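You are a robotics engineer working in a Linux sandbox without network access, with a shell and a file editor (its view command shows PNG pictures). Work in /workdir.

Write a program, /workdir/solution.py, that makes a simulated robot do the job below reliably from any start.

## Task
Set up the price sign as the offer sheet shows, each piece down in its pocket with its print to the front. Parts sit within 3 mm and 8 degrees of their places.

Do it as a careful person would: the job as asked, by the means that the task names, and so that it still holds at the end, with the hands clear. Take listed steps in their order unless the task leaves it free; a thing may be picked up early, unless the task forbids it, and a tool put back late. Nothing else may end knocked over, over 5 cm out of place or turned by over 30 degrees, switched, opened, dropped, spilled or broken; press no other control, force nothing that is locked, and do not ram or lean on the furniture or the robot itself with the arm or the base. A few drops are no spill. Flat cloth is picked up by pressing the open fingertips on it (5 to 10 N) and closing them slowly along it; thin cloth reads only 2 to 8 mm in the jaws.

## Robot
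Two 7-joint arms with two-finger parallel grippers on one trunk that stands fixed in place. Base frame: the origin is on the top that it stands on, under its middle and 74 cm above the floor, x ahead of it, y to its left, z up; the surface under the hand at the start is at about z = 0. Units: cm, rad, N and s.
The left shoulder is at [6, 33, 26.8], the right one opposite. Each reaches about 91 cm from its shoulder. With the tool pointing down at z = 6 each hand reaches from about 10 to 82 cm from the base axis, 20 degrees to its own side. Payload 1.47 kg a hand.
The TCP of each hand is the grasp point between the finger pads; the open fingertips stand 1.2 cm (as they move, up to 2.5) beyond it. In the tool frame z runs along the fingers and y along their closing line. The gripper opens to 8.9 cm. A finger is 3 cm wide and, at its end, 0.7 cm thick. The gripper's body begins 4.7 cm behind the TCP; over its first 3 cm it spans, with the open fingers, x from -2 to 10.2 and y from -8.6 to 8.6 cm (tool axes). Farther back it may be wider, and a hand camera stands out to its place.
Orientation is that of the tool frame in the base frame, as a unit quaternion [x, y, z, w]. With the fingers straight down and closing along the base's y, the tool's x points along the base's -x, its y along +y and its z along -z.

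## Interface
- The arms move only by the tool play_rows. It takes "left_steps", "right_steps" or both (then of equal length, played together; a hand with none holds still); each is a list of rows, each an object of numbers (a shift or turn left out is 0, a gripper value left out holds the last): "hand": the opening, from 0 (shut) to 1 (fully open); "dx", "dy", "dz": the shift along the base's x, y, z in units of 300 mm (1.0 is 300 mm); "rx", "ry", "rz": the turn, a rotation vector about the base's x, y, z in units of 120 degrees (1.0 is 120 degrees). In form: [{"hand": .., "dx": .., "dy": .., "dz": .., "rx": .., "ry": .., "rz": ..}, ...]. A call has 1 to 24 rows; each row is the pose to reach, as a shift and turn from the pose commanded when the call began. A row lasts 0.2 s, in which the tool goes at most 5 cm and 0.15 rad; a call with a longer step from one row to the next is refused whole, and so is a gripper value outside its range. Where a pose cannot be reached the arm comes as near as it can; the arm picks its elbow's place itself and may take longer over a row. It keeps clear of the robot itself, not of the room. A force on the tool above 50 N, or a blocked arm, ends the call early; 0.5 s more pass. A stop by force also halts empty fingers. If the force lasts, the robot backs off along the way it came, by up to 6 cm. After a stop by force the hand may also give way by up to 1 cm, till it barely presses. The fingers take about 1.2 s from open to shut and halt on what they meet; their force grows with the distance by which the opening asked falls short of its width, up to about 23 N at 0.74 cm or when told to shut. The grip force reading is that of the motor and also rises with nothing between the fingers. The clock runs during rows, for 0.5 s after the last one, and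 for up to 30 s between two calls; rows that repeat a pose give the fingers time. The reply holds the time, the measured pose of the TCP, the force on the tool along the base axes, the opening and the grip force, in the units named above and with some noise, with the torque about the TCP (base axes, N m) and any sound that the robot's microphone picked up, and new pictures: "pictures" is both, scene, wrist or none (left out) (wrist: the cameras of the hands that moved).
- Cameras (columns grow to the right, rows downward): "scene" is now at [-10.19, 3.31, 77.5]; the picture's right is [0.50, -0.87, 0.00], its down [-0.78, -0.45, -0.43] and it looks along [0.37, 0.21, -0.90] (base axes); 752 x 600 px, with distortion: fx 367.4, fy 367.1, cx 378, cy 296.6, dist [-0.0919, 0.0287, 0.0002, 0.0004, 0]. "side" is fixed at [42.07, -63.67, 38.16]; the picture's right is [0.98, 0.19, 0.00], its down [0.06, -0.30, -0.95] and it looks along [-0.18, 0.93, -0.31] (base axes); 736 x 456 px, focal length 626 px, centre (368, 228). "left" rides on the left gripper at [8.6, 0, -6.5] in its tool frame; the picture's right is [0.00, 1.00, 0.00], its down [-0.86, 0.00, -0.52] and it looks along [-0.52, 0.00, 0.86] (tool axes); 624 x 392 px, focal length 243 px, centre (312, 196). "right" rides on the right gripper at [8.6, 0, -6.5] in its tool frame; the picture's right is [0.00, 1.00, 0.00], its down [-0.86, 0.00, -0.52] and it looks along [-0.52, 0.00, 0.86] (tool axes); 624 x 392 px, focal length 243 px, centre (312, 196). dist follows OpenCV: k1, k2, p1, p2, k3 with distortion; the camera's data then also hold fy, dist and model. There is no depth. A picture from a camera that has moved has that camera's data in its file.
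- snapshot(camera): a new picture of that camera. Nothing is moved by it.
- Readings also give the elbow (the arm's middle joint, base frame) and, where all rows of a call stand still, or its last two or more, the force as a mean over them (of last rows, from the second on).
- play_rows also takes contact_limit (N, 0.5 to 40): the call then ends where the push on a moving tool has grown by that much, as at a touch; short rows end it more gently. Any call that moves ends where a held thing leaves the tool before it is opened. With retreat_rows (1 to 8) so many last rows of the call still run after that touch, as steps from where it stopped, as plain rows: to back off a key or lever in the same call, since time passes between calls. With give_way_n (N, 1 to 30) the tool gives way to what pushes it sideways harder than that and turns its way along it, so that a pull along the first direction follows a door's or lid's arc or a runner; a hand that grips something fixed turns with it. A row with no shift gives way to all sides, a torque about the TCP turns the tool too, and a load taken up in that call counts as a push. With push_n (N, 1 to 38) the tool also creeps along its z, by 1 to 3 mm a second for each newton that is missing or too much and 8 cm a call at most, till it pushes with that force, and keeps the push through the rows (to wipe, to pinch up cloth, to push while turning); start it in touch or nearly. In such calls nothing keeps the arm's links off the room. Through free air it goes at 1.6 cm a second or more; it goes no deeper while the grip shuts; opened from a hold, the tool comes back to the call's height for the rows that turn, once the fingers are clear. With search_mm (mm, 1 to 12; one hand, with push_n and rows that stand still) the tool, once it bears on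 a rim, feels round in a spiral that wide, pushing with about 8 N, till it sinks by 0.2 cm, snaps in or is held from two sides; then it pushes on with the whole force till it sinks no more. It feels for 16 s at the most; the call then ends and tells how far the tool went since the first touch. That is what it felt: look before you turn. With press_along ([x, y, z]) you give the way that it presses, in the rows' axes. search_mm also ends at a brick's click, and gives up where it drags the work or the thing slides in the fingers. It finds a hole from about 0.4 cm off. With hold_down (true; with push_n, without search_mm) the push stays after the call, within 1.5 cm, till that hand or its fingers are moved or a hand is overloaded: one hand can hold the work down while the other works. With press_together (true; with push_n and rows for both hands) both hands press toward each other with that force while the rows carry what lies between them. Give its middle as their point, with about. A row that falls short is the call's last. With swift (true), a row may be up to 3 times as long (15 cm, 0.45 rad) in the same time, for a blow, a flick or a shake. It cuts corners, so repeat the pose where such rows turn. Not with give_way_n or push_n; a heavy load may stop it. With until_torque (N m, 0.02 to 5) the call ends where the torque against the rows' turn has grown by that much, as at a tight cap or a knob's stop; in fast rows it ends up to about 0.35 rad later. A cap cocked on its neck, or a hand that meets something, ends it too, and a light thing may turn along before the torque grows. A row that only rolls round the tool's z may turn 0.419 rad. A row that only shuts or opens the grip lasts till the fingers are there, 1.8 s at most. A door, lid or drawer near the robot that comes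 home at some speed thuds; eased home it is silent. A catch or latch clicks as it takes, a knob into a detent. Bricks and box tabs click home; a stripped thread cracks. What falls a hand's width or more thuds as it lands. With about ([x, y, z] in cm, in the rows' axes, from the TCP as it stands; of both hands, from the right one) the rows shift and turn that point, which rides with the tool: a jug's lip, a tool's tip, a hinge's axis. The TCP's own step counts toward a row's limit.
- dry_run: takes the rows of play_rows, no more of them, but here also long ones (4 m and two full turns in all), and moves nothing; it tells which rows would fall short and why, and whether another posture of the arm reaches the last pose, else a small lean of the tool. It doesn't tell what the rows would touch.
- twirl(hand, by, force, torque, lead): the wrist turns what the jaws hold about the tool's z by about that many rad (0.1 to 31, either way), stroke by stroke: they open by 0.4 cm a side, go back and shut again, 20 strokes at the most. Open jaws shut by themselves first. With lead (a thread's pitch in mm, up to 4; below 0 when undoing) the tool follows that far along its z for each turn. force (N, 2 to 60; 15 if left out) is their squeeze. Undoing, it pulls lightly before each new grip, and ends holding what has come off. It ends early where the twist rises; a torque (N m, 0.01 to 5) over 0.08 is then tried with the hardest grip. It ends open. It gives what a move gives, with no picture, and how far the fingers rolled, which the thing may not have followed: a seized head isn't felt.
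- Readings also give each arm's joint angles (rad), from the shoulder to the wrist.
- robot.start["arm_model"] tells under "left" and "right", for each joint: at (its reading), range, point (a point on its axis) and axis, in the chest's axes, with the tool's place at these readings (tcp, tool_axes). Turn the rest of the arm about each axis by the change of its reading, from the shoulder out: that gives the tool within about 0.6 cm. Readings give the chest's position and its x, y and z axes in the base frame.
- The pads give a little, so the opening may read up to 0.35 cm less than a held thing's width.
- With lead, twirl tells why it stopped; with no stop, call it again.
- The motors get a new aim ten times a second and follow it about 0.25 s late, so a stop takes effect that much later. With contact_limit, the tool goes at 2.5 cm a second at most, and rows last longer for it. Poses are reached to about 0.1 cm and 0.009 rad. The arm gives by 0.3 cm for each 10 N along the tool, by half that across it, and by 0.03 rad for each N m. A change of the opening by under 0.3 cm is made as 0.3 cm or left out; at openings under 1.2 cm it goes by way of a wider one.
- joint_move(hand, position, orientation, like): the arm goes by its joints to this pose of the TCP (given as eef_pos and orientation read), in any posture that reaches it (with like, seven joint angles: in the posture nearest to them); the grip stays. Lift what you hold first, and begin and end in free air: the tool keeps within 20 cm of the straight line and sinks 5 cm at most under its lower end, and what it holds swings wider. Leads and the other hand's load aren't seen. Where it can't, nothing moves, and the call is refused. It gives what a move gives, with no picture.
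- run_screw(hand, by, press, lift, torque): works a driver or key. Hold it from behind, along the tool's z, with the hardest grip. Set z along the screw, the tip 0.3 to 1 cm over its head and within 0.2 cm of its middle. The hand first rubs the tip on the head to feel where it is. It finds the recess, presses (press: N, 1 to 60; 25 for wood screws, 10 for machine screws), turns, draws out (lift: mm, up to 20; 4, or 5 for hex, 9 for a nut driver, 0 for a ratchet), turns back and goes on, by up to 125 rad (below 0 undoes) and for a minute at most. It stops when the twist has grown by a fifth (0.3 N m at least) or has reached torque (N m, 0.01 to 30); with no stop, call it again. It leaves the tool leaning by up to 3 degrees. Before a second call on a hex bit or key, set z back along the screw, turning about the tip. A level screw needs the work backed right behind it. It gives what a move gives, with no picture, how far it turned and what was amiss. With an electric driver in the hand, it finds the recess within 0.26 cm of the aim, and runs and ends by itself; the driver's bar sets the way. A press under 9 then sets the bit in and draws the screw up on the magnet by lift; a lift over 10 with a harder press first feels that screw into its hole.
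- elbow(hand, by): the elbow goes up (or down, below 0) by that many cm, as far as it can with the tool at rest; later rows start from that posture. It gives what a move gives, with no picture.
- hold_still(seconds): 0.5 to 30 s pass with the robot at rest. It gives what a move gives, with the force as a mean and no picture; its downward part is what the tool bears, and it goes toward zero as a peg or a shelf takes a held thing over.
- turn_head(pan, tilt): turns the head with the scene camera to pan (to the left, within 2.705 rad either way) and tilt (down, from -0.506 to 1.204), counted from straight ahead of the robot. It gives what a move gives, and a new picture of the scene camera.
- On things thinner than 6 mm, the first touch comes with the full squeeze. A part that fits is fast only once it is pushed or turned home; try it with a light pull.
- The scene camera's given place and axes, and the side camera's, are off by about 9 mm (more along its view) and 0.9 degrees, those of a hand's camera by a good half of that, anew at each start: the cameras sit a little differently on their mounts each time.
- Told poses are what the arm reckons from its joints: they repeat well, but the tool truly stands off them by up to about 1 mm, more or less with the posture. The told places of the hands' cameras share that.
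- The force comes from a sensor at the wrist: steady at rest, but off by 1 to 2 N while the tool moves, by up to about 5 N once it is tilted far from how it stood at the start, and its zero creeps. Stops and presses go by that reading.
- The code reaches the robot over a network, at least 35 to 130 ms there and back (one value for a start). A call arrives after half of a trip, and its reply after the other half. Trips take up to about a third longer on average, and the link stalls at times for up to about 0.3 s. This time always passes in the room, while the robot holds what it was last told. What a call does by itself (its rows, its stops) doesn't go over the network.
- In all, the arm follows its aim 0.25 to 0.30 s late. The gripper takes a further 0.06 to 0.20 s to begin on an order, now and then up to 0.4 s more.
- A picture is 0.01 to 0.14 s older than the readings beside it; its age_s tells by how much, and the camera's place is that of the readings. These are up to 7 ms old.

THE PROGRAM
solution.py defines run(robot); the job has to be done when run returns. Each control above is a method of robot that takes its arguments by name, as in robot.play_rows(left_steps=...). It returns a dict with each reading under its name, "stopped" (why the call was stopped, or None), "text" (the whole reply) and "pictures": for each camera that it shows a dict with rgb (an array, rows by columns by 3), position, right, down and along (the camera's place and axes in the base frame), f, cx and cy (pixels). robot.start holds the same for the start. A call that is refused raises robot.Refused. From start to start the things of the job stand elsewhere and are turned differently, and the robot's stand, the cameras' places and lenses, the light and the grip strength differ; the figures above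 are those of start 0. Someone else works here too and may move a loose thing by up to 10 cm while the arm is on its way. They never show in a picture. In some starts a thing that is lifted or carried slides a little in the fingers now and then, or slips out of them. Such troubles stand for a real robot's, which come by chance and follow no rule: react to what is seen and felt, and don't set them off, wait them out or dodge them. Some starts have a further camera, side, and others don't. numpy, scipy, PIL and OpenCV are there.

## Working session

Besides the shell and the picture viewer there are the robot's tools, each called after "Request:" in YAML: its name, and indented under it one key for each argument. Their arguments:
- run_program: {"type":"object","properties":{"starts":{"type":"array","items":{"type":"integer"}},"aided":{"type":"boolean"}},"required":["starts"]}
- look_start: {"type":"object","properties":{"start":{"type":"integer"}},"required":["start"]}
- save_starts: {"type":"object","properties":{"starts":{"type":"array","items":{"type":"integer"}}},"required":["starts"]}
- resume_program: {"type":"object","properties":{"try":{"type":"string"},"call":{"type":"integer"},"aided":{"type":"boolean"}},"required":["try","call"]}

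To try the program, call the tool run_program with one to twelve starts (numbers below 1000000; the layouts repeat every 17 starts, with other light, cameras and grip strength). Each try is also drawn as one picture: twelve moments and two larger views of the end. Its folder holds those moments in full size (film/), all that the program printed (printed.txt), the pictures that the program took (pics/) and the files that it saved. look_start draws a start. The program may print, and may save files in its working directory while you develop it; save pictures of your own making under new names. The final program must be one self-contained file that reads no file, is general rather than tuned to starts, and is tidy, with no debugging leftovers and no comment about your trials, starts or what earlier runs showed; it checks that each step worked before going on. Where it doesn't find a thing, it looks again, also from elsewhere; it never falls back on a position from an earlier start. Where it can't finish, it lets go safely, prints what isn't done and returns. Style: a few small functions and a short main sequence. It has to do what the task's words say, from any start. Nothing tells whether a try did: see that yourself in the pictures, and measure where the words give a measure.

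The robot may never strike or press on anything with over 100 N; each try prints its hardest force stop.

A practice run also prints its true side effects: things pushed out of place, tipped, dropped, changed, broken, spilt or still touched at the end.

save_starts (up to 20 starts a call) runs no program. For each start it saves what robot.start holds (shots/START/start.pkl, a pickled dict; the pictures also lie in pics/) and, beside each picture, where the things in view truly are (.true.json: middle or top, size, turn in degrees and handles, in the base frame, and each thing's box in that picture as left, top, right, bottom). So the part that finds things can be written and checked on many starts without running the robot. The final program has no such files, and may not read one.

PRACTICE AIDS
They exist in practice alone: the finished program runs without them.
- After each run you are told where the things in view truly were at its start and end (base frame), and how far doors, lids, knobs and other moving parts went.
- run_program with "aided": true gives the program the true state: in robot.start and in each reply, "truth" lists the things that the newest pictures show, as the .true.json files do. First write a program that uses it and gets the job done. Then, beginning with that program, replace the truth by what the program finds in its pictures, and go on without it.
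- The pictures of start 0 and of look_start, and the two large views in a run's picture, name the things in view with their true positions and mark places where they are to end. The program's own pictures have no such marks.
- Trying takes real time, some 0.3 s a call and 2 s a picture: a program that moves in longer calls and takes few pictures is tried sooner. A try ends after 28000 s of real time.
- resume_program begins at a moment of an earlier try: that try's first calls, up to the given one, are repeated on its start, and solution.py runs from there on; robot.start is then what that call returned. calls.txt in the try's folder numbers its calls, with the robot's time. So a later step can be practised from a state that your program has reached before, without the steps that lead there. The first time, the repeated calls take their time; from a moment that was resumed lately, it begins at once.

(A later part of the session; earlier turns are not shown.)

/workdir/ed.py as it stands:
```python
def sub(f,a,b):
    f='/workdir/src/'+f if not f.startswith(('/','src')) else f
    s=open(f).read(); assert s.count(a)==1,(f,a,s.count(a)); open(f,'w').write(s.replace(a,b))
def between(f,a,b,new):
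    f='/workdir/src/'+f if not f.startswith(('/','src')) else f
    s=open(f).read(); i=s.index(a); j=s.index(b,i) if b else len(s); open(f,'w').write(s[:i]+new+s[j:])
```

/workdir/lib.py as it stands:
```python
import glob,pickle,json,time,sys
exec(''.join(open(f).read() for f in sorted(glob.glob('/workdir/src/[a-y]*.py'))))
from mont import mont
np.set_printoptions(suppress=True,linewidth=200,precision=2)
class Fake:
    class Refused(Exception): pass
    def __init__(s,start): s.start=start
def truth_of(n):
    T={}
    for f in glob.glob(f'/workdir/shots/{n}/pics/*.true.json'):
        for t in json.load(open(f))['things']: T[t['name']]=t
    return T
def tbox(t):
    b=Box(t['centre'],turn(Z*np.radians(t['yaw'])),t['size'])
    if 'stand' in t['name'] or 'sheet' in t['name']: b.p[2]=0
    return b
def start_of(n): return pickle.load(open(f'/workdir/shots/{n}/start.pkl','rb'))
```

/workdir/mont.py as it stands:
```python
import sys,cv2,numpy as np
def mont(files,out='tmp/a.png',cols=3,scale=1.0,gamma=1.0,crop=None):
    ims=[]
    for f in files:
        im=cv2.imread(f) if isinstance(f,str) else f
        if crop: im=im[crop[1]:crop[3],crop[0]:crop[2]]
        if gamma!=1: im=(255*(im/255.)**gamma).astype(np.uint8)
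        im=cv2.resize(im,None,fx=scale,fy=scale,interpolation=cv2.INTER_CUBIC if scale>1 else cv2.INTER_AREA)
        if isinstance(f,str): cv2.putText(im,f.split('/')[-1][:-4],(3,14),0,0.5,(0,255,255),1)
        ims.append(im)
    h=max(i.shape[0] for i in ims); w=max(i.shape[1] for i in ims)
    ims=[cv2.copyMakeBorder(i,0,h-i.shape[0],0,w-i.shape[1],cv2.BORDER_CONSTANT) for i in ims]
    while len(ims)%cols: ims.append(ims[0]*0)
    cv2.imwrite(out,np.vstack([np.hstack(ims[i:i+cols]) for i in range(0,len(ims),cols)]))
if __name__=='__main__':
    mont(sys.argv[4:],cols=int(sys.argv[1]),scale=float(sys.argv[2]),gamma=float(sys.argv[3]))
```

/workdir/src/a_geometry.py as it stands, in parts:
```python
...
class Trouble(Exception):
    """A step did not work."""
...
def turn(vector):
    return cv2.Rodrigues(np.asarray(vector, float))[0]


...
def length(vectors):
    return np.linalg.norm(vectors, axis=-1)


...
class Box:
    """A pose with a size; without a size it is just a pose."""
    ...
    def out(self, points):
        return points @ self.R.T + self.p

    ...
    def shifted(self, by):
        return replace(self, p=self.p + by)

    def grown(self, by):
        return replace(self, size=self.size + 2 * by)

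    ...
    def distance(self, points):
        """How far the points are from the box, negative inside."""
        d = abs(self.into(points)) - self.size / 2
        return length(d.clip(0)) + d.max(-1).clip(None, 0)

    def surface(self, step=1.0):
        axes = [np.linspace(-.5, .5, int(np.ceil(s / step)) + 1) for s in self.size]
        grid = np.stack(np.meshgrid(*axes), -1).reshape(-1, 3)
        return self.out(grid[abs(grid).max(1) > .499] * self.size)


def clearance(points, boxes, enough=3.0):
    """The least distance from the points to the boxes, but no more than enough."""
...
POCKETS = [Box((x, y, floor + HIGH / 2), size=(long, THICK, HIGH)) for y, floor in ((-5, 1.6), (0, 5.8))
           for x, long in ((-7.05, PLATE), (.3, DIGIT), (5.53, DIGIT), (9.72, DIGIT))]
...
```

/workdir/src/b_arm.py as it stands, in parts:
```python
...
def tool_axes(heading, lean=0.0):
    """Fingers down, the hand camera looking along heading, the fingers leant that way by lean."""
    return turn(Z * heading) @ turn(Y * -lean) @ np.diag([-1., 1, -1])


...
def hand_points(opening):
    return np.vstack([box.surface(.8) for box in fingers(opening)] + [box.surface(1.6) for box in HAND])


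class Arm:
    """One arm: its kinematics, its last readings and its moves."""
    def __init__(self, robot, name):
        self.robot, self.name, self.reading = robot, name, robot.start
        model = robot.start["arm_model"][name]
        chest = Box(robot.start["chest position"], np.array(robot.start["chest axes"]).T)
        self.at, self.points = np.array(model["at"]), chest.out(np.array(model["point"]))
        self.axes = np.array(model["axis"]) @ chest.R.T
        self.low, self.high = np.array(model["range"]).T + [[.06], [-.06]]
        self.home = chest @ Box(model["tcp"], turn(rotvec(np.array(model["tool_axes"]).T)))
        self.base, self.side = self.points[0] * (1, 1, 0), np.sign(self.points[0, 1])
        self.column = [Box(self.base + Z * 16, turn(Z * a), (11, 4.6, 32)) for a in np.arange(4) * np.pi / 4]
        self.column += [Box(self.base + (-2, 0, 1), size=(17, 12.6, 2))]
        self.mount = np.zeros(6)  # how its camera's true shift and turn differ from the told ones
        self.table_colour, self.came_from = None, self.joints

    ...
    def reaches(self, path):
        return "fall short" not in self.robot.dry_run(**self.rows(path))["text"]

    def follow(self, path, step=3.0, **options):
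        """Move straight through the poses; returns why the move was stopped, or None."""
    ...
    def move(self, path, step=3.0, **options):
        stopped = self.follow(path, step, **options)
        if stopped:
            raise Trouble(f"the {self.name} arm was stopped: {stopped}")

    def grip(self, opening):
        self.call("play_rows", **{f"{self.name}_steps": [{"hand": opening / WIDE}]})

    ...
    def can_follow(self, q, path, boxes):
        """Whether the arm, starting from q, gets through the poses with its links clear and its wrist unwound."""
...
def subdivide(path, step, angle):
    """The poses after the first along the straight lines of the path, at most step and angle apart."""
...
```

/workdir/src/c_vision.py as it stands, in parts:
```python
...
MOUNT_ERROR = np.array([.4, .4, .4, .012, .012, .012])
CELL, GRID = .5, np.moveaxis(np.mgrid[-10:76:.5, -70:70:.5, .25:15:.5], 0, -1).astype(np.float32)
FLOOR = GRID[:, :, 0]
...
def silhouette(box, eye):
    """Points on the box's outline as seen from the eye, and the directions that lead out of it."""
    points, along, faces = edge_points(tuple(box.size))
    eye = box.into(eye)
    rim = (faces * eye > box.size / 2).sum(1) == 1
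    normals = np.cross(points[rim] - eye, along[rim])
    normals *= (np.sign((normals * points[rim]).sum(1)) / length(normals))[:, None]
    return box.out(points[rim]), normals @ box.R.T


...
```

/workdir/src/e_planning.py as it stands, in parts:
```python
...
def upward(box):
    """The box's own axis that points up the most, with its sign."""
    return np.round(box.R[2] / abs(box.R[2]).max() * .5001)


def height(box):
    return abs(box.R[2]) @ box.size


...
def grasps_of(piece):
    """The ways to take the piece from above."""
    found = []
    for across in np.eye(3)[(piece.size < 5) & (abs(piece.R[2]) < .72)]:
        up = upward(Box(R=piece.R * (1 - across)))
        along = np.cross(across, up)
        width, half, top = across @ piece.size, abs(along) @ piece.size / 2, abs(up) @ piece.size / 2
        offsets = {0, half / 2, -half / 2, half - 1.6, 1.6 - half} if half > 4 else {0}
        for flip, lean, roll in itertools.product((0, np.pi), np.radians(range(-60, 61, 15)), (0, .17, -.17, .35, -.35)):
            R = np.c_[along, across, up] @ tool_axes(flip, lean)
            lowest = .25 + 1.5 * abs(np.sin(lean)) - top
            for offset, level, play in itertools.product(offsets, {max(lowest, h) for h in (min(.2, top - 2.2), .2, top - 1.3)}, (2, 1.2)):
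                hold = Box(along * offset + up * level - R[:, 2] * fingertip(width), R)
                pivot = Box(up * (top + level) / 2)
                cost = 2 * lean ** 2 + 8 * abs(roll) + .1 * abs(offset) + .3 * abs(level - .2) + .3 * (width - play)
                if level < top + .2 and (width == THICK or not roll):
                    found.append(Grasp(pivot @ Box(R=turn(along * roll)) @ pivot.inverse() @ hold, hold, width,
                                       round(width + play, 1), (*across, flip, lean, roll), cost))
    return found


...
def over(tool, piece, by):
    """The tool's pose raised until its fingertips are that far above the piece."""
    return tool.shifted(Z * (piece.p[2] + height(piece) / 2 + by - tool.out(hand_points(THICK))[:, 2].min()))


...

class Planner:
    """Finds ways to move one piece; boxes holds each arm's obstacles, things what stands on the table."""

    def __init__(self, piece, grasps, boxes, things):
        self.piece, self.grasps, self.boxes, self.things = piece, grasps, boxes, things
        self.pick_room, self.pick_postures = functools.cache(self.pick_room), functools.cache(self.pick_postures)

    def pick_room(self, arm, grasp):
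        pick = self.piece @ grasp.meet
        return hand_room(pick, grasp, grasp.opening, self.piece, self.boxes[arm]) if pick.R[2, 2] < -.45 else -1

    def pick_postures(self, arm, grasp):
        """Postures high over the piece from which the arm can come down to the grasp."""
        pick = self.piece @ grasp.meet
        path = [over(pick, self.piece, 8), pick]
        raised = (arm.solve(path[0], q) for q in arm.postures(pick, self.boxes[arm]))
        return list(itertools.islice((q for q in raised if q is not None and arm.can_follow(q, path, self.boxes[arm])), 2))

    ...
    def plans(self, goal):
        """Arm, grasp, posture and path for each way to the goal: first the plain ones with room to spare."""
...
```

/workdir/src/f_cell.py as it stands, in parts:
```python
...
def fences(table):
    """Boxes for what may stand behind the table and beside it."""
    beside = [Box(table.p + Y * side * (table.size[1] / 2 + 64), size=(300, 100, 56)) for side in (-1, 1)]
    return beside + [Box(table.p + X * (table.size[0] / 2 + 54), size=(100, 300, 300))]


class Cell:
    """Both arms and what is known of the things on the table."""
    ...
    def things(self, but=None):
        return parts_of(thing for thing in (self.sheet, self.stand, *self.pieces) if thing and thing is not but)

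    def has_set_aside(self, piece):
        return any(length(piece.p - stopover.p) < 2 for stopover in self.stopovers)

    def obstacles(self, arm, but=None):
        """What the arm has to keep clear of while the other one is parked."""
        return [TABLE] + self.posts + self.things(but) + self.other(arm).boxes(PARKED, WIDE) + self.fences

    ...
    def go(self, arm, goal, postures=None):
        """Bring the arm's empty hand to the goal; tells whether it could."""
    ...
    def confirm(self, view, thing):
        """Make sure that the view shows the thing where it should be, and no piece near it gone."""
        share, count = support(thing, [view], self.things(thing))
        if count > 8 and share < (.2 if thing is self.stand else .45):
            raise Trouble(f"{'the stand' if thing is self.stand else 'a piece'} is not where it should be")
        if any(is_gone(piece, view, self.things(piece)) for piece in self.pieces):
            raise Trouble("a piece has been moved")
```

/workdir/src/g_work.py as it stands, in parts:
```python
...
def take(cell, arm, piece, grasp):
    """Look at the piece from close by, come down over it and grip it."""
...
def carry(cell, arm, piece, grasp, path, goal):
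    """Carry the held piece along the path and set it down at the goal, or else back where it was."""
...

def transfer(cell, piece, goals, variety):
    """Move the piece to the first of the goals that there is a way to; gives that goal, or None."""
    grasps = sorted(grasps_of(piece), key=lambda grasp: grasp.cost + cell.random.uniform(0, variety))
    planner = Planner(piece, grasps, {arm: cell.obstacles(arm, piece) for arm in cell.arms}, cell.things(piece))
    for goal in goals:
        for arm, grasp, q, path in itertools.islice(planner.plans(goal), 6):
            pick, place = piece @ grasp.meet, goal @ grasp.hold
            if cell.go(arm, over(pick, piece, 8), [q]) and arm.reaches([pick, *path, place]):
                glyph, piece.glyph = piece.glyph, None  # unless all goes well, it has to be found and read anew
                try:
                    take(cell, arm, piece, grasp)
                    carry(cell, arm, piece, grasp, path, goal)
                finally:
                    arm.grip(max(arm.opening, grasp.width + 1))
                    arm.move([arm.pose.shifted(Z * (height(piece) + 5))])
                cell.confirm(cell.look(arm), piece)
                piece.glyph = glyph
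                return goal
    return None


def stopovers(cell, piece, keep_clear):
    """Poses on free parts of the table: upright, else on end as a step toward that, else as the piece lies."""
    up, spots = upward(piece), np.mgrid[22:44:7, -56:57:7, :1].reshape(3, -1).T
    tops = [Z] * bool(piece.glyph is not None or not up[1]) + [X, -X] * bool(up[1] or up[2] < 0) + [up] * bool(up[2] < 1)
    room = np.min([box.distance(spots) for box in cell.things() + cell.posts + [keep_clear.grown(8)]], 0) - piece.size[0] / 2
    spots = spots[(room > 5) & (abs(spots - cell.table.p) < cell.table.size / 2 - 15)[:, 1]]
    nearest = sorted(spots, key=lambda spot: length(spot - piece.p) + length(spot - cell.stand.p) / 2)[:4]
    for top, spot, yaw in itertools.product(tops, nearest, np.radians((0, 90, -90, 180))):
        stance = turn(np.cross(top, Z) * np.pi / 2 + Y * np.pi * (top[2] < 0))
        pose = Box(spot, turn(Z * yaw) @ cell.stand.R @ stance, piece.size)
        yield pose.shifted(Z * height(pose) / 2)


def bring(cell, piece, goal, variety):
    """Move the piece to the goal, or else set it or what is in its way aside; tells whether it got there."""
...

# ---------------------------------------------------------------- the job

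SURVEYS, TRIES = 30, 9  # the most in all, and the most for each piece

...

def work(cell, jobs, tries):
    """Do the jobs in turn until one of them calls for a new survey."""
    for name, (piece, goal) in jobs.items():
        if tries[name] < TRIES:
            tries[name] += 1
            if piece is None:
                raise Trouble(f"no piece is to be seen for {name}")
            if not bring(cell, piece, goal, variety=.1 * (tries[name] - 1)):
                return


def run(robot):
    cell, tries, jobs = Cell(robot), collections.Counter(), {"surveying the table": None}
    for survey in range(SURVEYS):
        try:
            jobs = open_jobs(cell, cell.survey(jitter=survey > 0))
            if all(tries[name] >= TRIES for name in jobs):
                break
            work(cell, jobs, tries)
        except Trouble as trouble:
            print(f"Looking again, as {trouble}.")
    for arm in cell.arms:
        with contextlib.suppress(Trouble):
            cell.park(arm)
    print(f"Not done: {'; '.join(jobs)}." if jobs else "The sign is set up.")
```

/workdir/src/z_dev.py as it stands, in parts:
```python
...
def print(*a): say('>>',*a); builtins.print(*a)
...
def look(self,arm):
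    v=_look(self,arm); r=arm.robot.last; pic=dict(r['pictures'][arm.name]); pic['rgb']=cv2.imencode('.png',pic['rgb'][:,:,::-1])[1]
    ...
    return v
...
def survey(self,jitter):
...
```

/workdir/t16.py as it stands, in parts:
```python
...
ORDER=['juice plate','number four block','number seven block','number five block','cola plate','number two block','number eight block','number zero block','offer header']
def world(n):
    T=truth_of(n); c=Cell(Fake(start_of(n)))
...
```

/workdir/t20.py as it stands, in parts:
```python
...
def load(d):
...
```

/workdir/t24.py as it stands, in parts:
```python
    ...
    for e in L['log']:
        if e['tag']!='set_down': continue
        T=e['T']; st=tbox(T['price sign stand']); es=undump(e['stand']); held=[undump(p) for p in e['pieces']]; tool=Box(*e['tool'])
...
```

View /tmp/z.png

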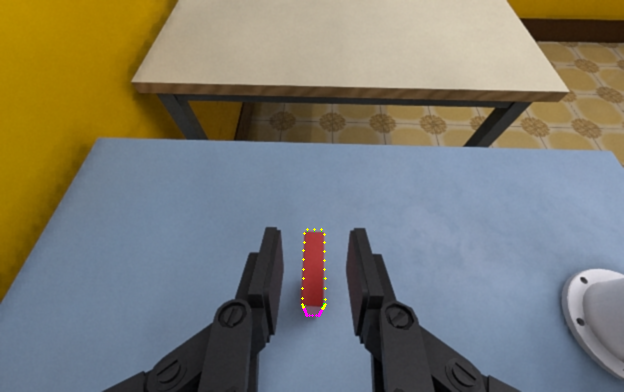

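```bash
cd /workdir; export OMP_NUM_THREADS=1; python3 - <<'E'
from ed import *
sub('c_vision.py','''    """Points on the box's outline as seen from the eye, and the directions that lead out of it."""''','''    """Points on the box's outline as seen from the eye, without edges seen end on, and the directions that lead out of it."""''')
sub('c_vision.py','''    rim = (faces * eye > box.size / 2).sum(1) == 1
    normals = np.cross(points[rim] - eye, along[rim])
    normals *= (np.sign((normals * points[rim]).sum(1)) / length(normals))[:, None]
''','''    normals = np.cross(points - eye, along)
    rim = ((faces * eye > box.size / 2).sum(1) == 1) & (length(normals) > .3 * length(points - eye))
    normals = normals[rim] * (np.sign((normals * points).sum(1)) / length(normals))[rim, None]
''')
sub('c_vision.py','.25:15:.5]','.25:18:.5]')
sub('b_arm.py','''        self.home = chest''','''        self.low[1] = -1.1  # leant farther back, the arm folds onto itself
        self.home = chest''')
E
(timeout 550 python3 t32.py fresh 010_6:7 010_6:8 010_6:9 010_6:10 010_6:11 010_6:12 > /tmp/a.txt 2>&1 &  timeout 550 python3 t32.py fresh 010_5:4 010_5:5 010_5:8 010_11:3 010_11:1 010_10:1 010_10:2 > /tmp/b.txt 2>&1; wait); tail -n 20 /tmp/a.txt /tmp/b.txt | cut -c1-250; cat t16.py
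```

```text
==> /tmp/a.txt <==
010_6:7 23s 13 st 0.08 jufoseficotweizeof | juice e0.15 up[0 0 1] UNREAD mis 0.30 off 0.17/1 | four  e0.10 up[0 0 1] UNREAD mis 0.30 off 0.03/0 | seven e0.07 up[0 0 1] UNREAD mis 0.30 off 0.06/1 | five  e0.14 up[0 0 1] UNREAD mis 0.30 off 0.03/0 | of
010_6:8 26s 13 st 0.07 jufoseficotweizeof | juice e0.12 up[0 0 1] UNREAD mis 0.30 off 0.13/0 | four  e0.08 up[0 0 1] UNREAD mis 0.30 off 0.07/1 | seven e0.03 up[0 0 1] UNREAD mis 0.30 off 0.08/2 | five  e0.10 up[0 0 1] UNREAD mis 0.30 off 0.06/1 | of
010_6:9 34s 13 st 0.06 jufoseficotweizeof | juice e0.12 up[0 0 1] UNREAD mis 0.30 off 0.13/1 | four  e0.11 up[0 0 1] UNREAD mis 0.30 off 0.06/1 | seven e0.18 up[0 0 1] UNREAD mis 0.30 off 0.12/3 | five  e0.12 up[0 0 1] UNREAD mis 0.30 off 0.05/1 | of
010_6:10 32s 13 st 0.08 jufoseficotweizeof | juice e0.12 up[0 0 1] UNREAD mis 0.30 off 0.12/0 | four  e0.09 up[0 0 1] UNREAD mis 0.30 off 0.07/1 | seven e0.46 up[0 0 1] mis 0.05 off 0.39/12 | five  e0.11 up[0 0 1] UNREAD mis 0.30 off 0.06/1 | offer e
010_6:11 26s 13 st 0.12 jufoseficotweizeof | juice e0.16 up[0 0 1] UNREAD mis 0.30 off 0.21/0 | four  e0.18 up[0 0 1] UNREAD mis 0.30 off 0.04/2 | five  e0.14 up[0 0 1] mis 0.16 off 0.04/1 | cola  e0.11 up[0 0 1] mis 0.18 off 0.06/0 | offer e0.07 up[
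010_6:12 36s 13 st 0.07 jufoseficotweizeof | juice e0.14 up[0 0 1] UNREAD mis 0.30 off 0.13/1 | four  e0.21 up[0 0 1] UNREAD mis 0.30 off 0.11/4 | seven e0.03 up[0 0 1] UNREAD mis 0.30 off 0.08/2 | five  e0.14 up[0 0 1] UNREAD mis 0.30 off 0.04/1 | o

==> /tmp/b.txt <==
010_5:4 31s 13 st 0.09 jufoseficotweizeof | juice e0.14 up[0 0 1] UNREAD mis 0.30 off 0.13/1 | four  e0.15 up[0 0 1] UNREAD mis 0.30 off 0.12/1 | seven e0.12 up[0 0 1] UNREAD mis 0.30 off 0.06/1 | five  e0.14 up[0 0 1] UNREAD mis 0.30 off 0.07/1 | of
010_5:5 28s 12 st 0.02 jufoseficotweize-- | juice e0.14 up[0 0 1] UNREAD mis 0.30 off 0.20/1 | four  e0.07 up[0 0 1] UNREAD mis 0.30 off 0.07/2 | seven e0.09 up[0 0 1] UNREAD mis 0.30 off 0.07/1 | five  e0.10 up[0 0 1] UNREAD mis 0.30 off 0.09/1 | ze
010_5:8 27s 12 st 0.04 jufoseficotweize-- | juice e0.16 up[0 0 1] UNREAD mis 0.30 off 0.18/1 | four  e0.11 up[0 0 1] UNREAD mis 0.30 off 0.09/0 | seven e0.13 up[0 0 1] UNREAD mis 0.30 off 0.07/1 | five  e0.14 up[0 0 1] UNREAD mis 0.30 off 0.10/1 | te
010_11:3 24s 13 st 0.08 jufoseficotweizeof | juice e0.09 up[0 0 1] UNREAD mis 0.30 off 0.06/1 | four  e0.08 up[0 0 1] UNREAD mis 0.30 off 0.11/1 | seven e0.07 up[0 0 1] UNREAD mis 0.30 off 0.09/1 | five  e0.06 up[0 0 1] UNREAD mis 0.30 off 0.08/1 | e
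010_11:1 31s 13 st 0.04 jufoseficotweizeof | 
010_10:1 26s 13 st 0.08 jufoseficotweizeof | 
010_10:2 27s 13 st 0.17 jufoseficotweizeof | juice e0.13 up[0 0 1] UNREAD mis 0.30 off 0.05/0 | four  e0.17 up[0 0 1] UNREAD mis 0.30 off 0.04/1 | seven e0.21 up[0 0 1] UNREAD mis 0.30 off 0.05/2 | five  e0.16 up[0 0 1] UNREAD mis 0.30 off 0.06/2 | t
from dbg import *
ORDER=['juice plate','number four block','number seven block','number five block','cola plate','number two block','number eight block','number zero block','offer header']
def world(n):
    T=truth_of(n); c=Cell(Fake(start_of(n)))
    def tb(k): b=tbox(T[k]); return Thing(b.p,b.R,b.size)
    c.sheet=replace(tb('offer sheet'),shape=SHEET); c.stand=replace(tb('price sign stand'),shape=TIERS+RIMS)
    P={k:tb(k) for k in T if T[k]['size'][2]<6}; c.pieces=list(P.values()); return c,P
if __name__=='__main__':
  for n in map(int,sys.argv[1:]):
    c,P=world(n); out=[]
    for k,pk in zip(ORDER,POCKETS):
        if k not in P: out.append(k+' unknown'); continue
        p=P[k]; goal=c.stand@pk; t0=time.time(); pl=next(Planner(p,{a:c.obstacles(a,p) for a in c.arms},c.things(p)).plans(goal),None); dt=time.time()-t0
        if pl is None: out.append('NONE %s %s %.0fs'%(k,p.p[:2],dt))
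        else:
            arm,g,q,path=pl
            if g.cost>.2 or dt>2 or abs(q[4])>1.3: out.append('%s %s %s lean %d roll %d cost %.1f q5 %.1f z %.0f %.0fs'%(k.replace('number ','')[:5],p.p[:2].round(),arm.name[0],np.degrees(g.style[4]),np.degrees(g.style[5]),g.cost,q[4],path[7].p[2],dt))
        p.p,p.R=goal.p,goal.R
    print(n,' | '.join(out),flush=True)
```

```bash
cd /workdir; export OMP_NUM_THREADS=1; cat > t36.py <<'E'
# offline logic test: random drops on the table, ideal execution
from t16 import *
import lib
G=lib.__dict__; NOTE=[]
def fake_carry(cell,arm,piece,grasp,path,goal):
    NOTE.append('%s%s>%s(%s l%d r%d)'%('' if piece is cell.target else 'OTHER',stance(piece),'P' if goal.p[2]>3 and cell.stand.distance(goal.p*(1,1,0))<0 else stance(goal),arm.name[0],np.degrees(grasp.style[4]),np.degrees(grasp.style[5]))); piece.p,piece.R=goal.p,goal.R
def fake_drag(cell,arm,piece,path):
    way=path[2].p-path[1].p; NOTE.append('drag%.0f'%length(way)); piece.p=piece.p+way
    if not upward(piece)[1] and abs(way@piece.R[:,1])>.3*length(way):
        s=np.sign(way@piece.R[:,1]); h=height(piece); piece.R=turn(np.cross(Z,piece.R[:,1]*s)*np.pi/2)@piece.R; piece.p[2]=.7; NOTE.append('tips')
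def stance(b):
    u=upward(b); return 'U' if u[2]>0 else 'D' if u[2]<0 else 'E' if u[0] else 'F' if u[1]<0 else 'B'
G.update(carry=fake_carry,take=lambda *a:None,press_and_pull=fake_drag)
Cell.go=lambda s,*a:True; Cell.look=lambda s,a:None; Cell.confirm=lambda *a:None
Arm.reaches=lambda *a:True; Arm.grip=lambda *a:None; Arm.move=lambda *a,**k:None
def scenario(seed):
    r=np.random.default_rng(seed); n=seed%17; c,P=world(n); c.table=Box((32.5,c.stand.p[1]*.5,0),size=(84,122,0)); c.fences=fences(c.table)
    i=r.choice([0,1,2,3,4,4,5,6,7,8,8,8]); 
    if ORDER[i] not in P: return None
    for k,pk in zip(ORDER[:i],POCKETS):
        if k in P: g=c.stand@pk; P[k].p,P[k].R=g.p,g.R
    p=c.target=P[ORDER[i]]; goal=c.stand@POCKETS[i]; home=p.p.copy()
    for q in c.pieces: q.glyph=1
    while True:
        R=turn(Z*r.uniform(0,6.3))@[np.eye(3),turn(X*np.pi/2),turn(X*-np.pi/2),turn(X*np.pi/2),turn(X*-np.pi/2),turn(Y*np.pi/2),turn(Y*np.pi)][r.integers(7 if p.size[0]<4 else 5)]
        s=r.uniform(0,1); p.R=R; p.p=(home*(1-s)+goal.p*s+r.normal(0,4,3))*(1,1,0)+Z*height(p)/2
        if clearance(p.surface(.5),c.things(p)+c.posts)>0.05 and min(clearance(b.surface(.7),[p]) for b in c.things(p))>0: return c,p,goal,n,ORDER[i]
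if __name__=='__main__':
  stats=collections.Counter()
  for seed in eval(sys.argv[1]):
    s=scenario(seed)
    if s is None: continue
    c,p,goal,n,k=s; NOTE.clear(); t0=time.time(); head='%d %s %s %s gap %.1f:'%(seed,k.replace('number ','')[:5],stance(p),p.p[:2].round(),clearance(p.surface(),c.things(p)+c.posts,9)); ok=False
    try:
        for step in range(7):
            p.glyph=None if stance(p)=='B' or (stance(p)!='F' and c.stand.distance(p.out(Y*-4))<0 and p.p[2]<3) else 1
            if bring(c,p,goal,.1*step): ok=True; break
    except Trouble as e: NOTE.append('NOWAY')
    stats['ok' if ok else 'fail']+=1; stats['moves']+=len(NOTE)
    if not ok or len(NOTE)>int(sys.argv[2]) or time.time()-t0>40: print(head,' '.join(NOTE),'%.0fs'%(time.time()-t0),flush=True)
  print(dict(stats))
E
(timeout 560 python3 t36.py 'range(0,20)' 0 > /tmp/a.txt 2>&1 &  timeout 560 python3 t36.py 'range(20,40)' 0 > /tmp/b.txt 2>&1; wait); cat /tmp/a.txt /tmp/b.txt | cut -c1-200
```

```text
0 offer B [20. 39.] gap 2.2: B>E(l l-29 r0) E>P(l l59 r0) 2s
1 cola  F [30. 34.] gap 1.4: F>E(l l-29 r0) E>P(r l-59 r0) 1s
2 offer B [38. 13.] gap 4.1: B>E(l l29 r0) OTHERU>U(r l0 r0) OTHERU>U(r l0 r0) OTHERU>U(r l0 r0) OTHERU>U(r l0 r0) OTHERU>U(r l14 r0) OTHERU>U(r l0 r0) 14s
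3 offer B [37. 30.] gap 1.9: B>E(r l-29 r0) E>P(r l59 r0) 1s
4 zero  D [ 35. -16.] gap 3.5: D>E(r l29 r-20) E>P(r l-45 r0) 3s
5 zero  E [ 38. -13.] gap 3.6: E>U(r l-45 r0) U>P(r l0 r0) 2s
6 cola  F [38. 36.] gap 2.3: F>E(l l29 r0) E>U(l l45 r-20) U>P(l l0 r0) 2s
7 offer B [42. 21.] gap 0.4: B>E(l l29 r0) E>P(l l59 r0) 1s
8 zero  F [ 23. -31.] gap 0.7: F>F(r l-14 r0) F>E(l l29 r0) E>P(r l-45 r0) 6s
9 cola  F [38. 30.] gap 1.8: F>F(l l0 r0) F>E(l l29 r0) E>P(l l-59 r0) 3s
10 offer B [46. -4.] gap 0.4: B>E(l l29 r0) E>P(l l59 r0) 1s
11 four  U [ 25. -30.] gap 1.0: OTHERU>U(r l29 r0) U>U(r l14 r0) U>P(r l0 r0) 8s
12 eight B [17. -9.] gap 1.0: B>B(r l0 r0) B>E(l l29 r0) E>E(l l0 r0) E>P(l l-59 r0) 5s
13 offer B [46. 35.] gap 2.8: B>E(l l29 r0) E>P(r l59 r0) 1s
14 four  E [21. -4.] gap 2.4: E>U(l l-45 r0) U>P(l l0 r0) 13s
15 offer B [41. 22.] gap 5.1: B>E(r l29 r0) E>P(r l59 r0) 1s
16 two b F [47. -6.] gap 2.4: F>U(r l29 r0) U>P(r l0 r0) 1s
17 zero  E [33.  4.] gap 1.5: E>E(l l0 r0) E>U(r l29 r0) U>P(r l0 r0) 5s
18 offer B [39. 35.] gap 2.3: B>E(r l29 r0) E>P(r l59 r0) 1s
19 eight F [ 41. -34.] gap 1.3: F>E(r l29 r0) E>P(r l45 r0) 1s
{'ok': 19, 'moves': 52, 'fail': 1}
20 offer B [40. 30.] gap 2.8: B>E(r l-29 r0) E>P(r l59 r0) 1s
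21 five  U [ 22. -15.] gap 3.3: U>P(r l0 r0) 0s
22 offer B [41. 36.] gap 2.8: B>E(l l29 r0) E>P(r l59 r0) 1s
23 juice B [25. 51.] gap 9.0: B>E(l l29 r0) E>P(r l-59 r0) 1s
24 cola  U [42. 18.] gap 4.5: U>P(r l-14 r0) 1s
25 two b B [  6. -49.] gap 6.9: B>E(r l29 r0) E>E(r l0 r0) E>U(r l-45 r0) U>P(r l0 r0) 5s
26 offer F [22. 18.] gap 0.4: F>E(l l-29 r0) E>P(l l59 r0) 1s
27 juice B [46. 13.] gap 6.1: B>E(l l-45 r0) E>P(l l-59 r0) 1s
28 eight D [ 45. -38.] gap 1.7: D>E(r l45 r0) E>U(r l29 r0) U>P(r l0 r0) 4s
29 offer U [38. 37.] gap 9.0: U>P(l l0 r0) 0s
30 four  B [19.  4.] gap 4.2: B>E(r l29 r0) E>P(r l-59 r-9) 2s
31 two b B [ 44. -18.] gap 0.4: B>B(r l0 r0) B>E(r l29 r0) E>P(r l-59 r0) 1s
32 offer U [46. 17.] gap 1.3: U>P(l l0 r0) 0s
33 offer F [45. 11.] gap 3.4: OTHERU>U(l l14 r0) OTHERU>U(l l14 r0) OTHERU>U(l l14 r0) OTHERU>U(l l14 r0) OTHERU>U(l l-14 r0) OTHERU>U(l l14 r0) OTHERU>U(l l14 r0) 22s
34 juice U [43. 41.] gap 6.7: U>P(l l0 r0) 0s
35 four  D [23.  1.] gap 0.3: OTHERU>U(l l-45 r9) D>E(r l29 r-20) E>U(r l29 r0) U>P(r l14 r0) 15s
36 cola  F [55.  1.] gap 4.5: F>E(l l29 r0) E>P(l l-59 r0) 1s
37 four  B [ 31. -16.] gap 6.1: B>E(r l-59 r0) E>U(r l29 r0) U>P(r l0 r0) 4s
38 seven B [22. -6.] gap 0.5: B>B(l l0 r0) B>E(l l29 r0) E>U(l l-45 r0) U>P(l l0 r0) 6s
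39 offer B [50. 24.] gap 3.2: B>E(l l29 r0) E>P(r l59 r0) 1s
{'ok': 19, 'moves': 49, 'fail': 1}
```

```bash
cd /workdir; export OMP_NUM_THREADS=1; python3 - <<'E'
from ed import *
sub('e_planning.py',"{max(lowest, h) for h in (min(.2, top - 2.2), .2, top - 1.3)}","{max(lowest, h) for h in (min(.2, top - 2.2), .2, top - 1.3, top - 4.5)}")
sub('e_planning.py','''class Planner:''','''def pulls(piece, boxes, things):
    """Paths on which the shut fingers press on the piece and pull it away from the things, the best first."""
    top, body, found = piece.out(upward(piece) * piece.size / 2), piece.grown(-.3).surface(), []
    for angle, far in itertools.product(np.radians(range(0, 360, 20)), (5, 9, 14)):
        way = turn(Z * angle) @ X * far
        if clearance(np.vstack([body + way * share for share in (.2, .4, .6, .8, 1)]), things) > 0:
            tipping = abs(way @ piece.R[:, 1]) > .3 * far
            found.append((far / 4 + 3 * tipping + abs(top[0] + way[0] - 35) / 6 - clearance(body + way, things, 8), way))
    for (_, way), lean, heading in itertools.product(sorted(found, key=lambda pair: pair[0]), (0, .3, .6), np.radians(range(0, 360, 30))):
        R = tool_axes(heading, lean)
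        hand = hand_points(0) @ R.T
        press = Box(top - hand[hand[:, 2] < hand[:, 2].min() + .1].mean(0), R)
        path = [press.shifted(Z * 10), press, press.shifted(way), press.shifted(way + Z * 10)]
        if all(clearance(pose.out(hand_points(0)), boxes) > .3 for pose in subdivide(path, 2, 1)):
            yield path


class Planner:''')
between('g_work.py','def stopovers(','# ---------------------------------------------------------------- the job','''def press_and_pull(arm, path):
    arm.grip(0)
    arm.move([path[1].shifted(Z)])
    try:
        arm.follow([path[1].shifted(-Z)], .3, contact_limit=3)
        arm.follow([arm.pose.shifted(path[2].p - path[1].p)], .5, push_n=4, press_along=[0, 0, -1])
    finally:
        arm.move([arm.pose.shifted(Z * 10)])


def drag(cell, piece):
    """Slide a piece that the fingers cannot get round to a freer place; tells whether there was a way."""
    for arm in sorted(cell.arms, key=lambda arm: length(arm.base - piece.p)):
        boxes = cell.obstacles(arm, piece)
        for path in itertools.islice(pulls(piece, boxes, cell.things(piece) + cell.posts), 40):
            postures = [q for q in arm.postures(path[0], boxes) if arm.can_follow(q, path, boxes)]
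            if postures and cell.go(arm, path[0], postures) and arm.reaches(path):
                cell.confirm(cell.look(arm), piece)
                press_and_pull(arm, path)
                return True
    return False


def stopovers(cell, piece, keep_clear):
    """Poses on free parts of the table: upright, else on end as a step toward that, else as the piece lies."""
    up, spots = upward(piece), np.mgrid[20:51:6, -54:55:6, :1].reshape(3, -1).T
    tops = [Z] * bool(piece.glyph is not None or not up[1]) + [X, -X] * bool(up[1] or up[2] < 0) + [up] * bool(up[2] < 1)
    spots = spots[(abs(spots - cell.table.p) < cell.table.size / 2 - 12)[:, 1]]
    room = np.min([box.distance(spots) for box in cell.things(piece) + cell.posts + keep_clear], 0) - piece.size[0] / 2
    costs = length(spots - piece.p) + length(spots - cell.stand.p) / 2 - 6 * room.clip(None, 9)
    best = [index for index in np.argsort(costs + cell.random.uniform(0, 10, len(costs))) if room[index] > 1.5][:4]
    for top, spot, yaw in itertools.product(tops, spots[best], np.radians((0, 90, -90, 180))):
        stance = turn(np.cross(top, Z) * np.pi / 2 + Y * np.pi * (top[2] < 0))
        pose = Box(spot, turn(Z * yaw) @ cell.stand.R @ stance, piece.size)
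        yield pose.shifted(Z * height(pose) / 2)


def set_aside(cell, piece, keep_clear, variety):
    stopover = transfer(cell, piece, stopovers(cell, piece, [box.grown(5) for box in keep_clear]), variety)
    cell.stopovers += [stopover] * bool(stopover)
    return bool(stopover)


def bring(cell, piece, goal, variety):
    """Move the piece to the goal, or else take one step toward that; tells whether it got there."""
    others = [other for other in cell.pieces if other is not piece]
    in_the_way = [other for other in others if clearance(other.surface(), [goal]) < .2]
    if not in_the_way and piece.glyph is not None and transfer(cell, piece, [goal], variety):
        return True
    ready = piece.glyph is not None and upward(piece)[2] > 0 and cell.has_set_aside(piece)
    for mover in in_the_way or [piece] * (not ready):
        if set_aside(cell, mover, [goal], variety) or drag(cell, mover):
            return False
    hemmed = (goal if ready else piece).shifted(Z * 3)
    for other in sorted(others, key=lambda other: clearance(other.surface(), [hemmed], 9) + cell.random.uniform(0, 2))[:3]:
        if clearance(other.surface(), [hemmed], 9) < 6 and set_aside(cell, other, [goal, piece], variety):
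            return False
    raise Trouble("there is no way to take a piece")


''')
sub('g_work.py','SURVEYS, TRIES = 30, 9  # the most in all, and the most for each piece','SURVEYS, TRIES = 60, 24  # the most in all, and the most in a row for one piece')
between('g_work.py','def work(','def run(','''def work(cell, jobs, tries):
    """Do the jobs in turn, the one last begun first, until one of them calls for a new survey."""
    for name, (piece, goal) in sorted(jobs.items(), key=lambda job: -tries[job[0]]):
        if tries[name] < TRIES:
            tries[name] += 1
            if piece is None:
                raise Trouble(f"no piece is to be seen for {name}")
            if not bring(cell, piece, goal, variety=min(.1 * (tries[name] - 1), 1)):
                return
            del tries[name]


''')
sub('/workdir/t36.py','def fake_drag(cell,arm,piece,path):\n','def fake_drag(arm,path):\n    piece=min(CELL_[0].pieces,key=lambda p:length(p.p[:2]-path[1].p[:2]))\n')
sub('/workdir/t36.py','NOTE=[]','NOTE=[]; CELL_=[None]')
sub('/workdir/t36.py','NOTE.clear();','NOTE.clear(); CELL_[0]=c;')
E
(timeout 560 python3 t36.py 'range(0,70)' 3 > /tmp/a.txt 2>&1 &  timeout 560 python3 t36.py 'range(70,140)' 3 > /tmp/b.txt 2>&1; wait); cat /tmp/a.txt /tmp/b.txt | cut -c1-200
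cat > t37.py <<'E'
from dbg import *
for d in sorted(glob.glob('runs/0[01]*_start*')):
    f=d+'/s/1.pkl'
    if not glob.glob(f): continue
    L=pickle.load(open(f,'rb')); T0={t['name']:t for t in L['start']['truth']}; out=[]
    for i,e in enumerate(L['log']):
        for k,t in e['T'].items():
            if k in T0 and length(np.subtract(t['centre'],T0[k]['centre']))>1 and (e['tag']!='insert' and e['tag']!='transfer' and e['tag']!='set_down' and t['centre'][2]<2.5 or 'stand' in k): out.append((k,i,e['tag'],T0[k]['centre'],t['centre']))
            T0[k]=t
    print(d,out)
E
timeout 100 python3 t37.py
```

```text
8 zero  F [ 23. -31.] gap 0.7: F>F(r l0 r0) F>F(r l0 r0) F>U(r l29 r0) U>P(r l0 r0) 5s
12 eight B [17. -9.] gap 1.0: B>B(r l0 r0) B>E(l l29 r0) E>E(l l0 r0) E>P(l l-59 r0) 5s
25 two b B [  6. -49.] gap 6.9: B>E(r l29 r0) E>E(r l0 r0) E>E(r l0 r0) E>E(r l0 r0) E>E(r l0 r0) E>E(r l0 r0) E>E(r l0 r0) 21s
30 four  B [19.  4.] gap 4.2: B>E(r l29 r0) E>E(r l0 r0) E>E(r l0 r0) E>E(r l14 r0) E>E(r l0 r0) E>E(r l0 r0) E>E(r l14 r0) 37s
35 four  D [23.  1.] gap 0.3: drag9 tips B>B(r l0 r0) B>B(r l0 r0) B>E(r l29 r0) E>E(r l0 r0) E>U(r l-45 r0) U>P(r l0 r0) 26s
37 four  B [ 31. -16.] gap 6.1: B>E(r l29 r0) E>E(r l0 r0) E>E(r l0 r0) E>E(r l0 r0) E>U(r l-45 r-20) U>P(r l0 r0) 18s
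38 seven B [22. -6.] gap 0.5: B>B(r l0 r0) B>B(r l0 r0) B>B(r l0 r0) B>B(r l0 r0) B>B(r l14 r0) B>B(r l0 r0) B>B(r l0 r0) 4s
43 two b F [45. 11.] gap 4.5: F>F(l l0 r0) F>F(l l0 r0) F>E(r l29 r0) E>E(r l0 r0) E>P(r l-59 r0) 10s
58 two b F [17.  3.] gap 5.9: F>F(l l0 r0) F>F(l l0 r0) F>F(l l0 r0) F>F(l l0 r0) F>E(r l29 r0) E>U(l l29 r20) U>P(l l14 r0) 9s
64 two b D [ 12. -11.] gap 2.4: D>E(r l45 r9) E>E(r l0 r0) E>E(r l0 r0) E>P(r l-59 r-9) 11s
68 cola  B [43. 19.] gap 0.3: drag9 B>E(l l29 r0) E>U(r l-45 r0) U>P(l l0 r0) 5s
{'ok': 67, 'moves': 184, 'fail': 3}
74 seven D [35. -5.] gap 1.4: D>D(r l-14 r0) D>E(r l45 r0) E>U(r l45 r0) U>P(r l0 r0) 15s
76 two b B [  9. -52.] gap 9.0: B>E(r l29 r0) E>E(r l0 r0) E>E(r l0 r0) E>E(r l0 r0) E>E(r l0 r0) E>E(r l0 r0) E>E(r l0 r0) 21s
81 juice B [42. 10.] gap 0.1: drag5 B>E(l l-29 r0) E>E(r l0 r0) E>P(r l-59 r0) 8s
88 two b B [ 29. -10.] gap 0.7: B>E(r l-59 r0) E>E(r l0 r0) E>E(r l0 r0) E>E(r l0 r0) E>U(r l-45 r-20) U>P(r l0 r0) 21s
101 five  D [31. -4.] gap 0.5: D>E(r l-59 r0) E>E(r l0 r0) E>E(r l0 r0) E>E(r l0 r0) E>E(r l0 r0) E>E(r l0 r0) E>E(r l0 r0) 25s
115 eight D [ 8. -3.] gap 2.3: D>D(r l-29 r0) D>E(r l-59 r0) E>U(r l-59 r0) U>P(r l0 r0) 11s
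129 two b B [ 8. -9.] gap 2.0: B>B(r l0 r0) B>E(l l-59 r0) E>U(r l-45 r0) U>P(l l0 r0) 6s
{'ok': 68, 'moves': 173, 'fail': 2}
runs/009_start0 []
runs/009_start5 []
runs/009_start6 []
runs/009_start9 []
runs/010_start10 []
runs/010_start11 []
runs/010_start5 []
runs/010_start6 []
```

```bash
cd /workdir; export OMP_NUM_THREADS=1; cat > t38.py <<'E'
from t36 import *
for seed,steps in ((25,2),(30,2),(101,2),(38,2),(58,2)):
    c,p,goal,n,k=scenario(seed); CELL_[0]=c; NOTE.clear()
    for step in range(steps):
        p.glyph=None if stance(p)=='B' else 1; bring(c,p,goal,.1*step)
    print(seed,NOTE,p.p,'zaxis',p.R[:,2],'stand',c.stand.p[:2],'gap %.1f'%clearance(p.surface(),c.things(p),20))
    G_=grasps_of(p); pl=Planner(p,G_,{a:c.obstacles(a,p) for a in c.arms},c.things(p))
    for a in c.arms:
        ok={}
        for g in G_:
            if not g.style[5] and abs(g.style[4])>.5 and g.width<4 and abs(g.hold.R[2,2])>0 :
                key=(round(g.width,1),tuple((p.R@g.hold.R[:,2]).round(1)),'cam%+d'%np.sign((p.R@g.hold.R[:,0])[2]))
                r=pl.pick_room(a,g)>.15; ok[key]=max(ok.get(key,0),int(r)+int(r and bool(pl.pick_postures(a,g))))
        print('  ',a.name,' '.join('%s%s%s:%d'%(k[0],np.array(k[1][:2]),k[2],v) for k,v in ok.items() if abs(k[1][2])<.75 and abs(k[1][2])>.6))
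E
timeout 500 python3 t38.py
```

```text
25 ['B>E(r l29 r0)', 'E>E(r l0 r0)'] [ 38.  -42.    1.6] zaxis [-0.  1.  0.] stand [ 32.  -19.7] gap 7.4
   left 1.4[-0.   0.7]cam+1:1 1.4[ 0.  -0.7]cam-1:0 1.4[-0.  -0.7]cam+1:0 1.4[0.  0.7]cam-1:1
   right 1.4[-0.   0.7]cam+1:2 1.4[ 0.  -0.7]cam-1:0 1.4[-0.  -0.7]cam+1:0 1.4[0.  0.7]cam-1:2
30 ['B>E(r l29 r0)', 'E>E(r l0 r0)'] [ 32.  -12.    1.6] zaxis [-0.  1.  0.] stand [32.  10.3] gap 7.4
   left 1.4[-0.   0.7]cam+1:2 1.4[ 0.  -0.7]cam-1:0 1.4[-0.  -0.7]cam+1:0 1.4[0.  0.7]cam-1:0
   right 1.4[-0.   0.7]cam+1:2 1.4[ 0.  -0.7]cam-1:0 1.4[-0.  -0.7]cam+1:0 1.4[0.  0.7]cam-1:0
101 ['D>E(r l-59 r0)', 'E>E(r l0 r0)'] [ 38.  -12.    1.6] zaxis [-0.  1.  0.] stand [32.  10.3] gap 7.4
   left 1.4[-0.   0.7]cam+1:1 1.4[ 0.  -0.7]cam-1:0 1.4[-0.  -0.7]cam+1:0 1.4[0.  0.7]cam-1:1
   right 1.4[-0.   0.7]cam+1:2 1.4[ 0.  -0.7]cam-1:0 1.4[-0.  -0.7]cam+1:0 1.4[0.  0.7]cam-1:2
38 ['B>B(r l0 r0)', 'B>B(r l0 r0)'] [ 32.  -24.    0.7] zaxis [-1. -0.  0.] stand [32.   0.3] gap 5.9
   left 3.2[0.7 0. ]cam+1:1 3.2[-0.7 -0. ]cam-1:0 3.2[-0.7  0. ]cam+1:0 3.2[ 0.7 -0. ]cam-1:0
   right 3.2[0.7 0. ]cam+1:1 3.2[-0.7 -0. ]cam-1:0 3.2[-0.7  0. ]cam+1:0 3.2[ 0.7 -0. ]cam-1:0
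58 ['F>F(l l0 r0)', 'F>F(l l0 r0)'] [20.   6.   0.7] zaxis [1. 0. 0.] stand [32.   0.3] gap 3.0
   left 3.2[0.7 0. ]cam+1:0 3.2[-0.7 -0. ]cam-1:0 3.2[-0.7  0. ]cam+1:0 3.2[ 0.7 -0. ]cam-1:0
   right 3.2[0.7 0. ]cam+1:0 3.2[-0.7 -0. ]cam-1:0 3.2[-0.7  0. ]cam+1:0 3.2[ 0.7 -0. ]cam-1:0
```

```bash
cd /workdir; export OMP_NUM_THREADS=1; python3 - <<'E'
from ed import *
between('g_work.py','def transfer(','def press_and_pull','''def ways(cell, piece, start, goals, variety=0):
    """Goal, arm, grasp, posture and path for each way to move the piece from the start to one of the goals."""
    grasps = sorted(grasps_of(start), key=lambda grasp: grasp.cost + cell.random.uniform(0, variety))
    planner = Planner(start, grasps, {arm: cell.obstacles(arm, piece) for arm in cell.arms}, cell.things(piece))
    return ((goal, *plan) for goal in goals for plan in itertools.islice(planner.plans(goal), 6))


def transfer(cell, piece, choices):
    """Move the piece in the first of the ways that the robot agrees to; gives the goal of that way, or None."""
    for goal, arm, grasp, q, path in choices:
        pick, place = piece @ grasp.meet, goal @ grasp.hold
        if cell.go(arm, over(pick, piece, 8), [q]) and arm.reaches([pick, *path, place]):
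            glyph, piece.glyph = piece.glyph, None  # unless all goes well, it has to be found and read anew
            try:
                take(cell, arm, piece, grasp)
                carry(cell, arm, piece, grasp, path, goal)
            finally:
                arm.grip(max(arm.opening, grasp.width + 1))
                arm.move([arm.pose.shifted(Z * (height(piece) + 5))])
            cell.confirm(cell.look(arm), piece)
            piece.glyph = glyph
            return goal
    return None


''')
between('g_work.py','def stopovers(','def bring(','''def free_spots(cell, piece, keep_clear):
    """A few places on the table with room around them, not far from the piece and the stand."""
    spots, boxes = np.mgrid[20:51:6, -54:55:6, :1].reshape(3, -1).T, cell.things(piece) + cell.posts
    spots = spots[(abs(spots - cell.table.p) < cell.table.size / 2 - 12)[:, 1]]
    room = np.min([box.distance(spots) for box in boxes + [box.grown(3) for box in keep_clear]], 0) - piece.size[0] / 2
    costs = length(spots - piece.p) + length(spots - cell.stand.p) / 2 - 6 * room.clip(None, 9)
    return [spots[index] for index in np.argsort(costs + cell.random.uniform(0, 10, len(costs))) if room[index] > 1.5][:5]


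def better_tops(piece, read=True):
    """The piece's axes that, turned up, bring it nearer to standing upright; unread print gets to see the light first."""
    _, flat, upright = upward(piece)
    return [Z] * bool(upright == 0 and (read or not flat)) + [X, -X] * bool(flat or upright < 0)


def resting_poses(piece, tops, spots):
    for top, spot, yaw in itertools.product(tops, spots, np.radians((-90, 0, 180, 90, -45, -135, 45, 135))):
        pose = Box(spot, turn(Z * yaw) @ turn(np.cross(top, Z) * np.pi / 2 + Y * np.pi * (top[2] < 0)), piece.size)
        yield pose.shifted(Z * (height(pose) / 2 - spot[2]))


def set_aside(cell, piece, keep_clear, variety):
    """Put the piece on a free spot, nearer to upright if it can be, and so that it can be turned on from there."""
    @functools.cache
    def leads_on(stopover):
        tops = better_tops(stopover)
        return not tops or any(ways(cell, piece, stopover, resting_poses(piece, tops, [stopover.p])))

    stopovers = resting_poses(piece, better_tops(piece, piece.glyph is not None) + [upward(piece)], free_spots(cell, piece, keep_clear))
    stopover = transfer(cell, piece, (way for way in ways(cell, piece, piece, stopovers, variety) if leads_on(way[0])))
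    cell.stopovers += [stopover] * bool(stopover)
    return bool(stopover)


''')
sub('g_work.py','transfer(cell, piece, [goal], variety):','transfer(cell, piece, ways(cell, piece, piece, [goal], variety)):')
E
(timeout 570 python3 t36.py 'range(0,70)' 3 > /tmp/a.txt 2>&1 &  timeout 570 python3 t36.py 'range(70,140)' 3 > /tmp/b.txt 2>&1; wait); cat /tmp/a.txt /tmp/b.txt | cut -c1-200
```

```text
12 eight B [17. -9.] gap 1.0: B>B(l l-14 r0) B>E(r l29 r0) E>U(r l29 r-9) U>P(l l0 r0) 67s
35 four  D [23.  1.] gap 0.3: drag9 tips B>B(r l0 r0) B>B(r l0 r0) B>E(r l29 r0) E>P(r l-59 r0) 44s
38 seven B [22. -6.] gap 0.5: B>B(l l0 r0) B>E(l l29 r0) E>U(l l-45 r0) U>P(l l0 r0) 10s
43 two b F [45. 11.] gap 4.5: F>F(l l0 r0) F>E(l l29 r0) E>U(r l-45 r-20) U>P(r l0 r0) 17s
58 two b F [17.  3.] gap 5.9: F>F(l l0 r0) F>E(r l-59 r0) E>U(r l-59 r0) U>P(r l0 r0) 24s
{'ok': 70, 'moves': 159}
74 seven D [35. -5.] gap 1.4: D>D(r l-14 r0) D>E(r l45 r0) E>U(r l29 r0) U>P(r l0 r0) 26s
115 eight D [ 8. -3.] gap 2.3: D>D(r l-29 r0) D>E(r l29 r0) E>U(r l29 r0) U>P(r l0 r0) 37s
129 two b B [ 8. -9.] gap 2.0: B>B(r l0 r0) B>E(l l-59 r0) E>U(r l-45 r0) U>P(l l0 r0) 8s
{'ok': 70, 'moves': 158}
```

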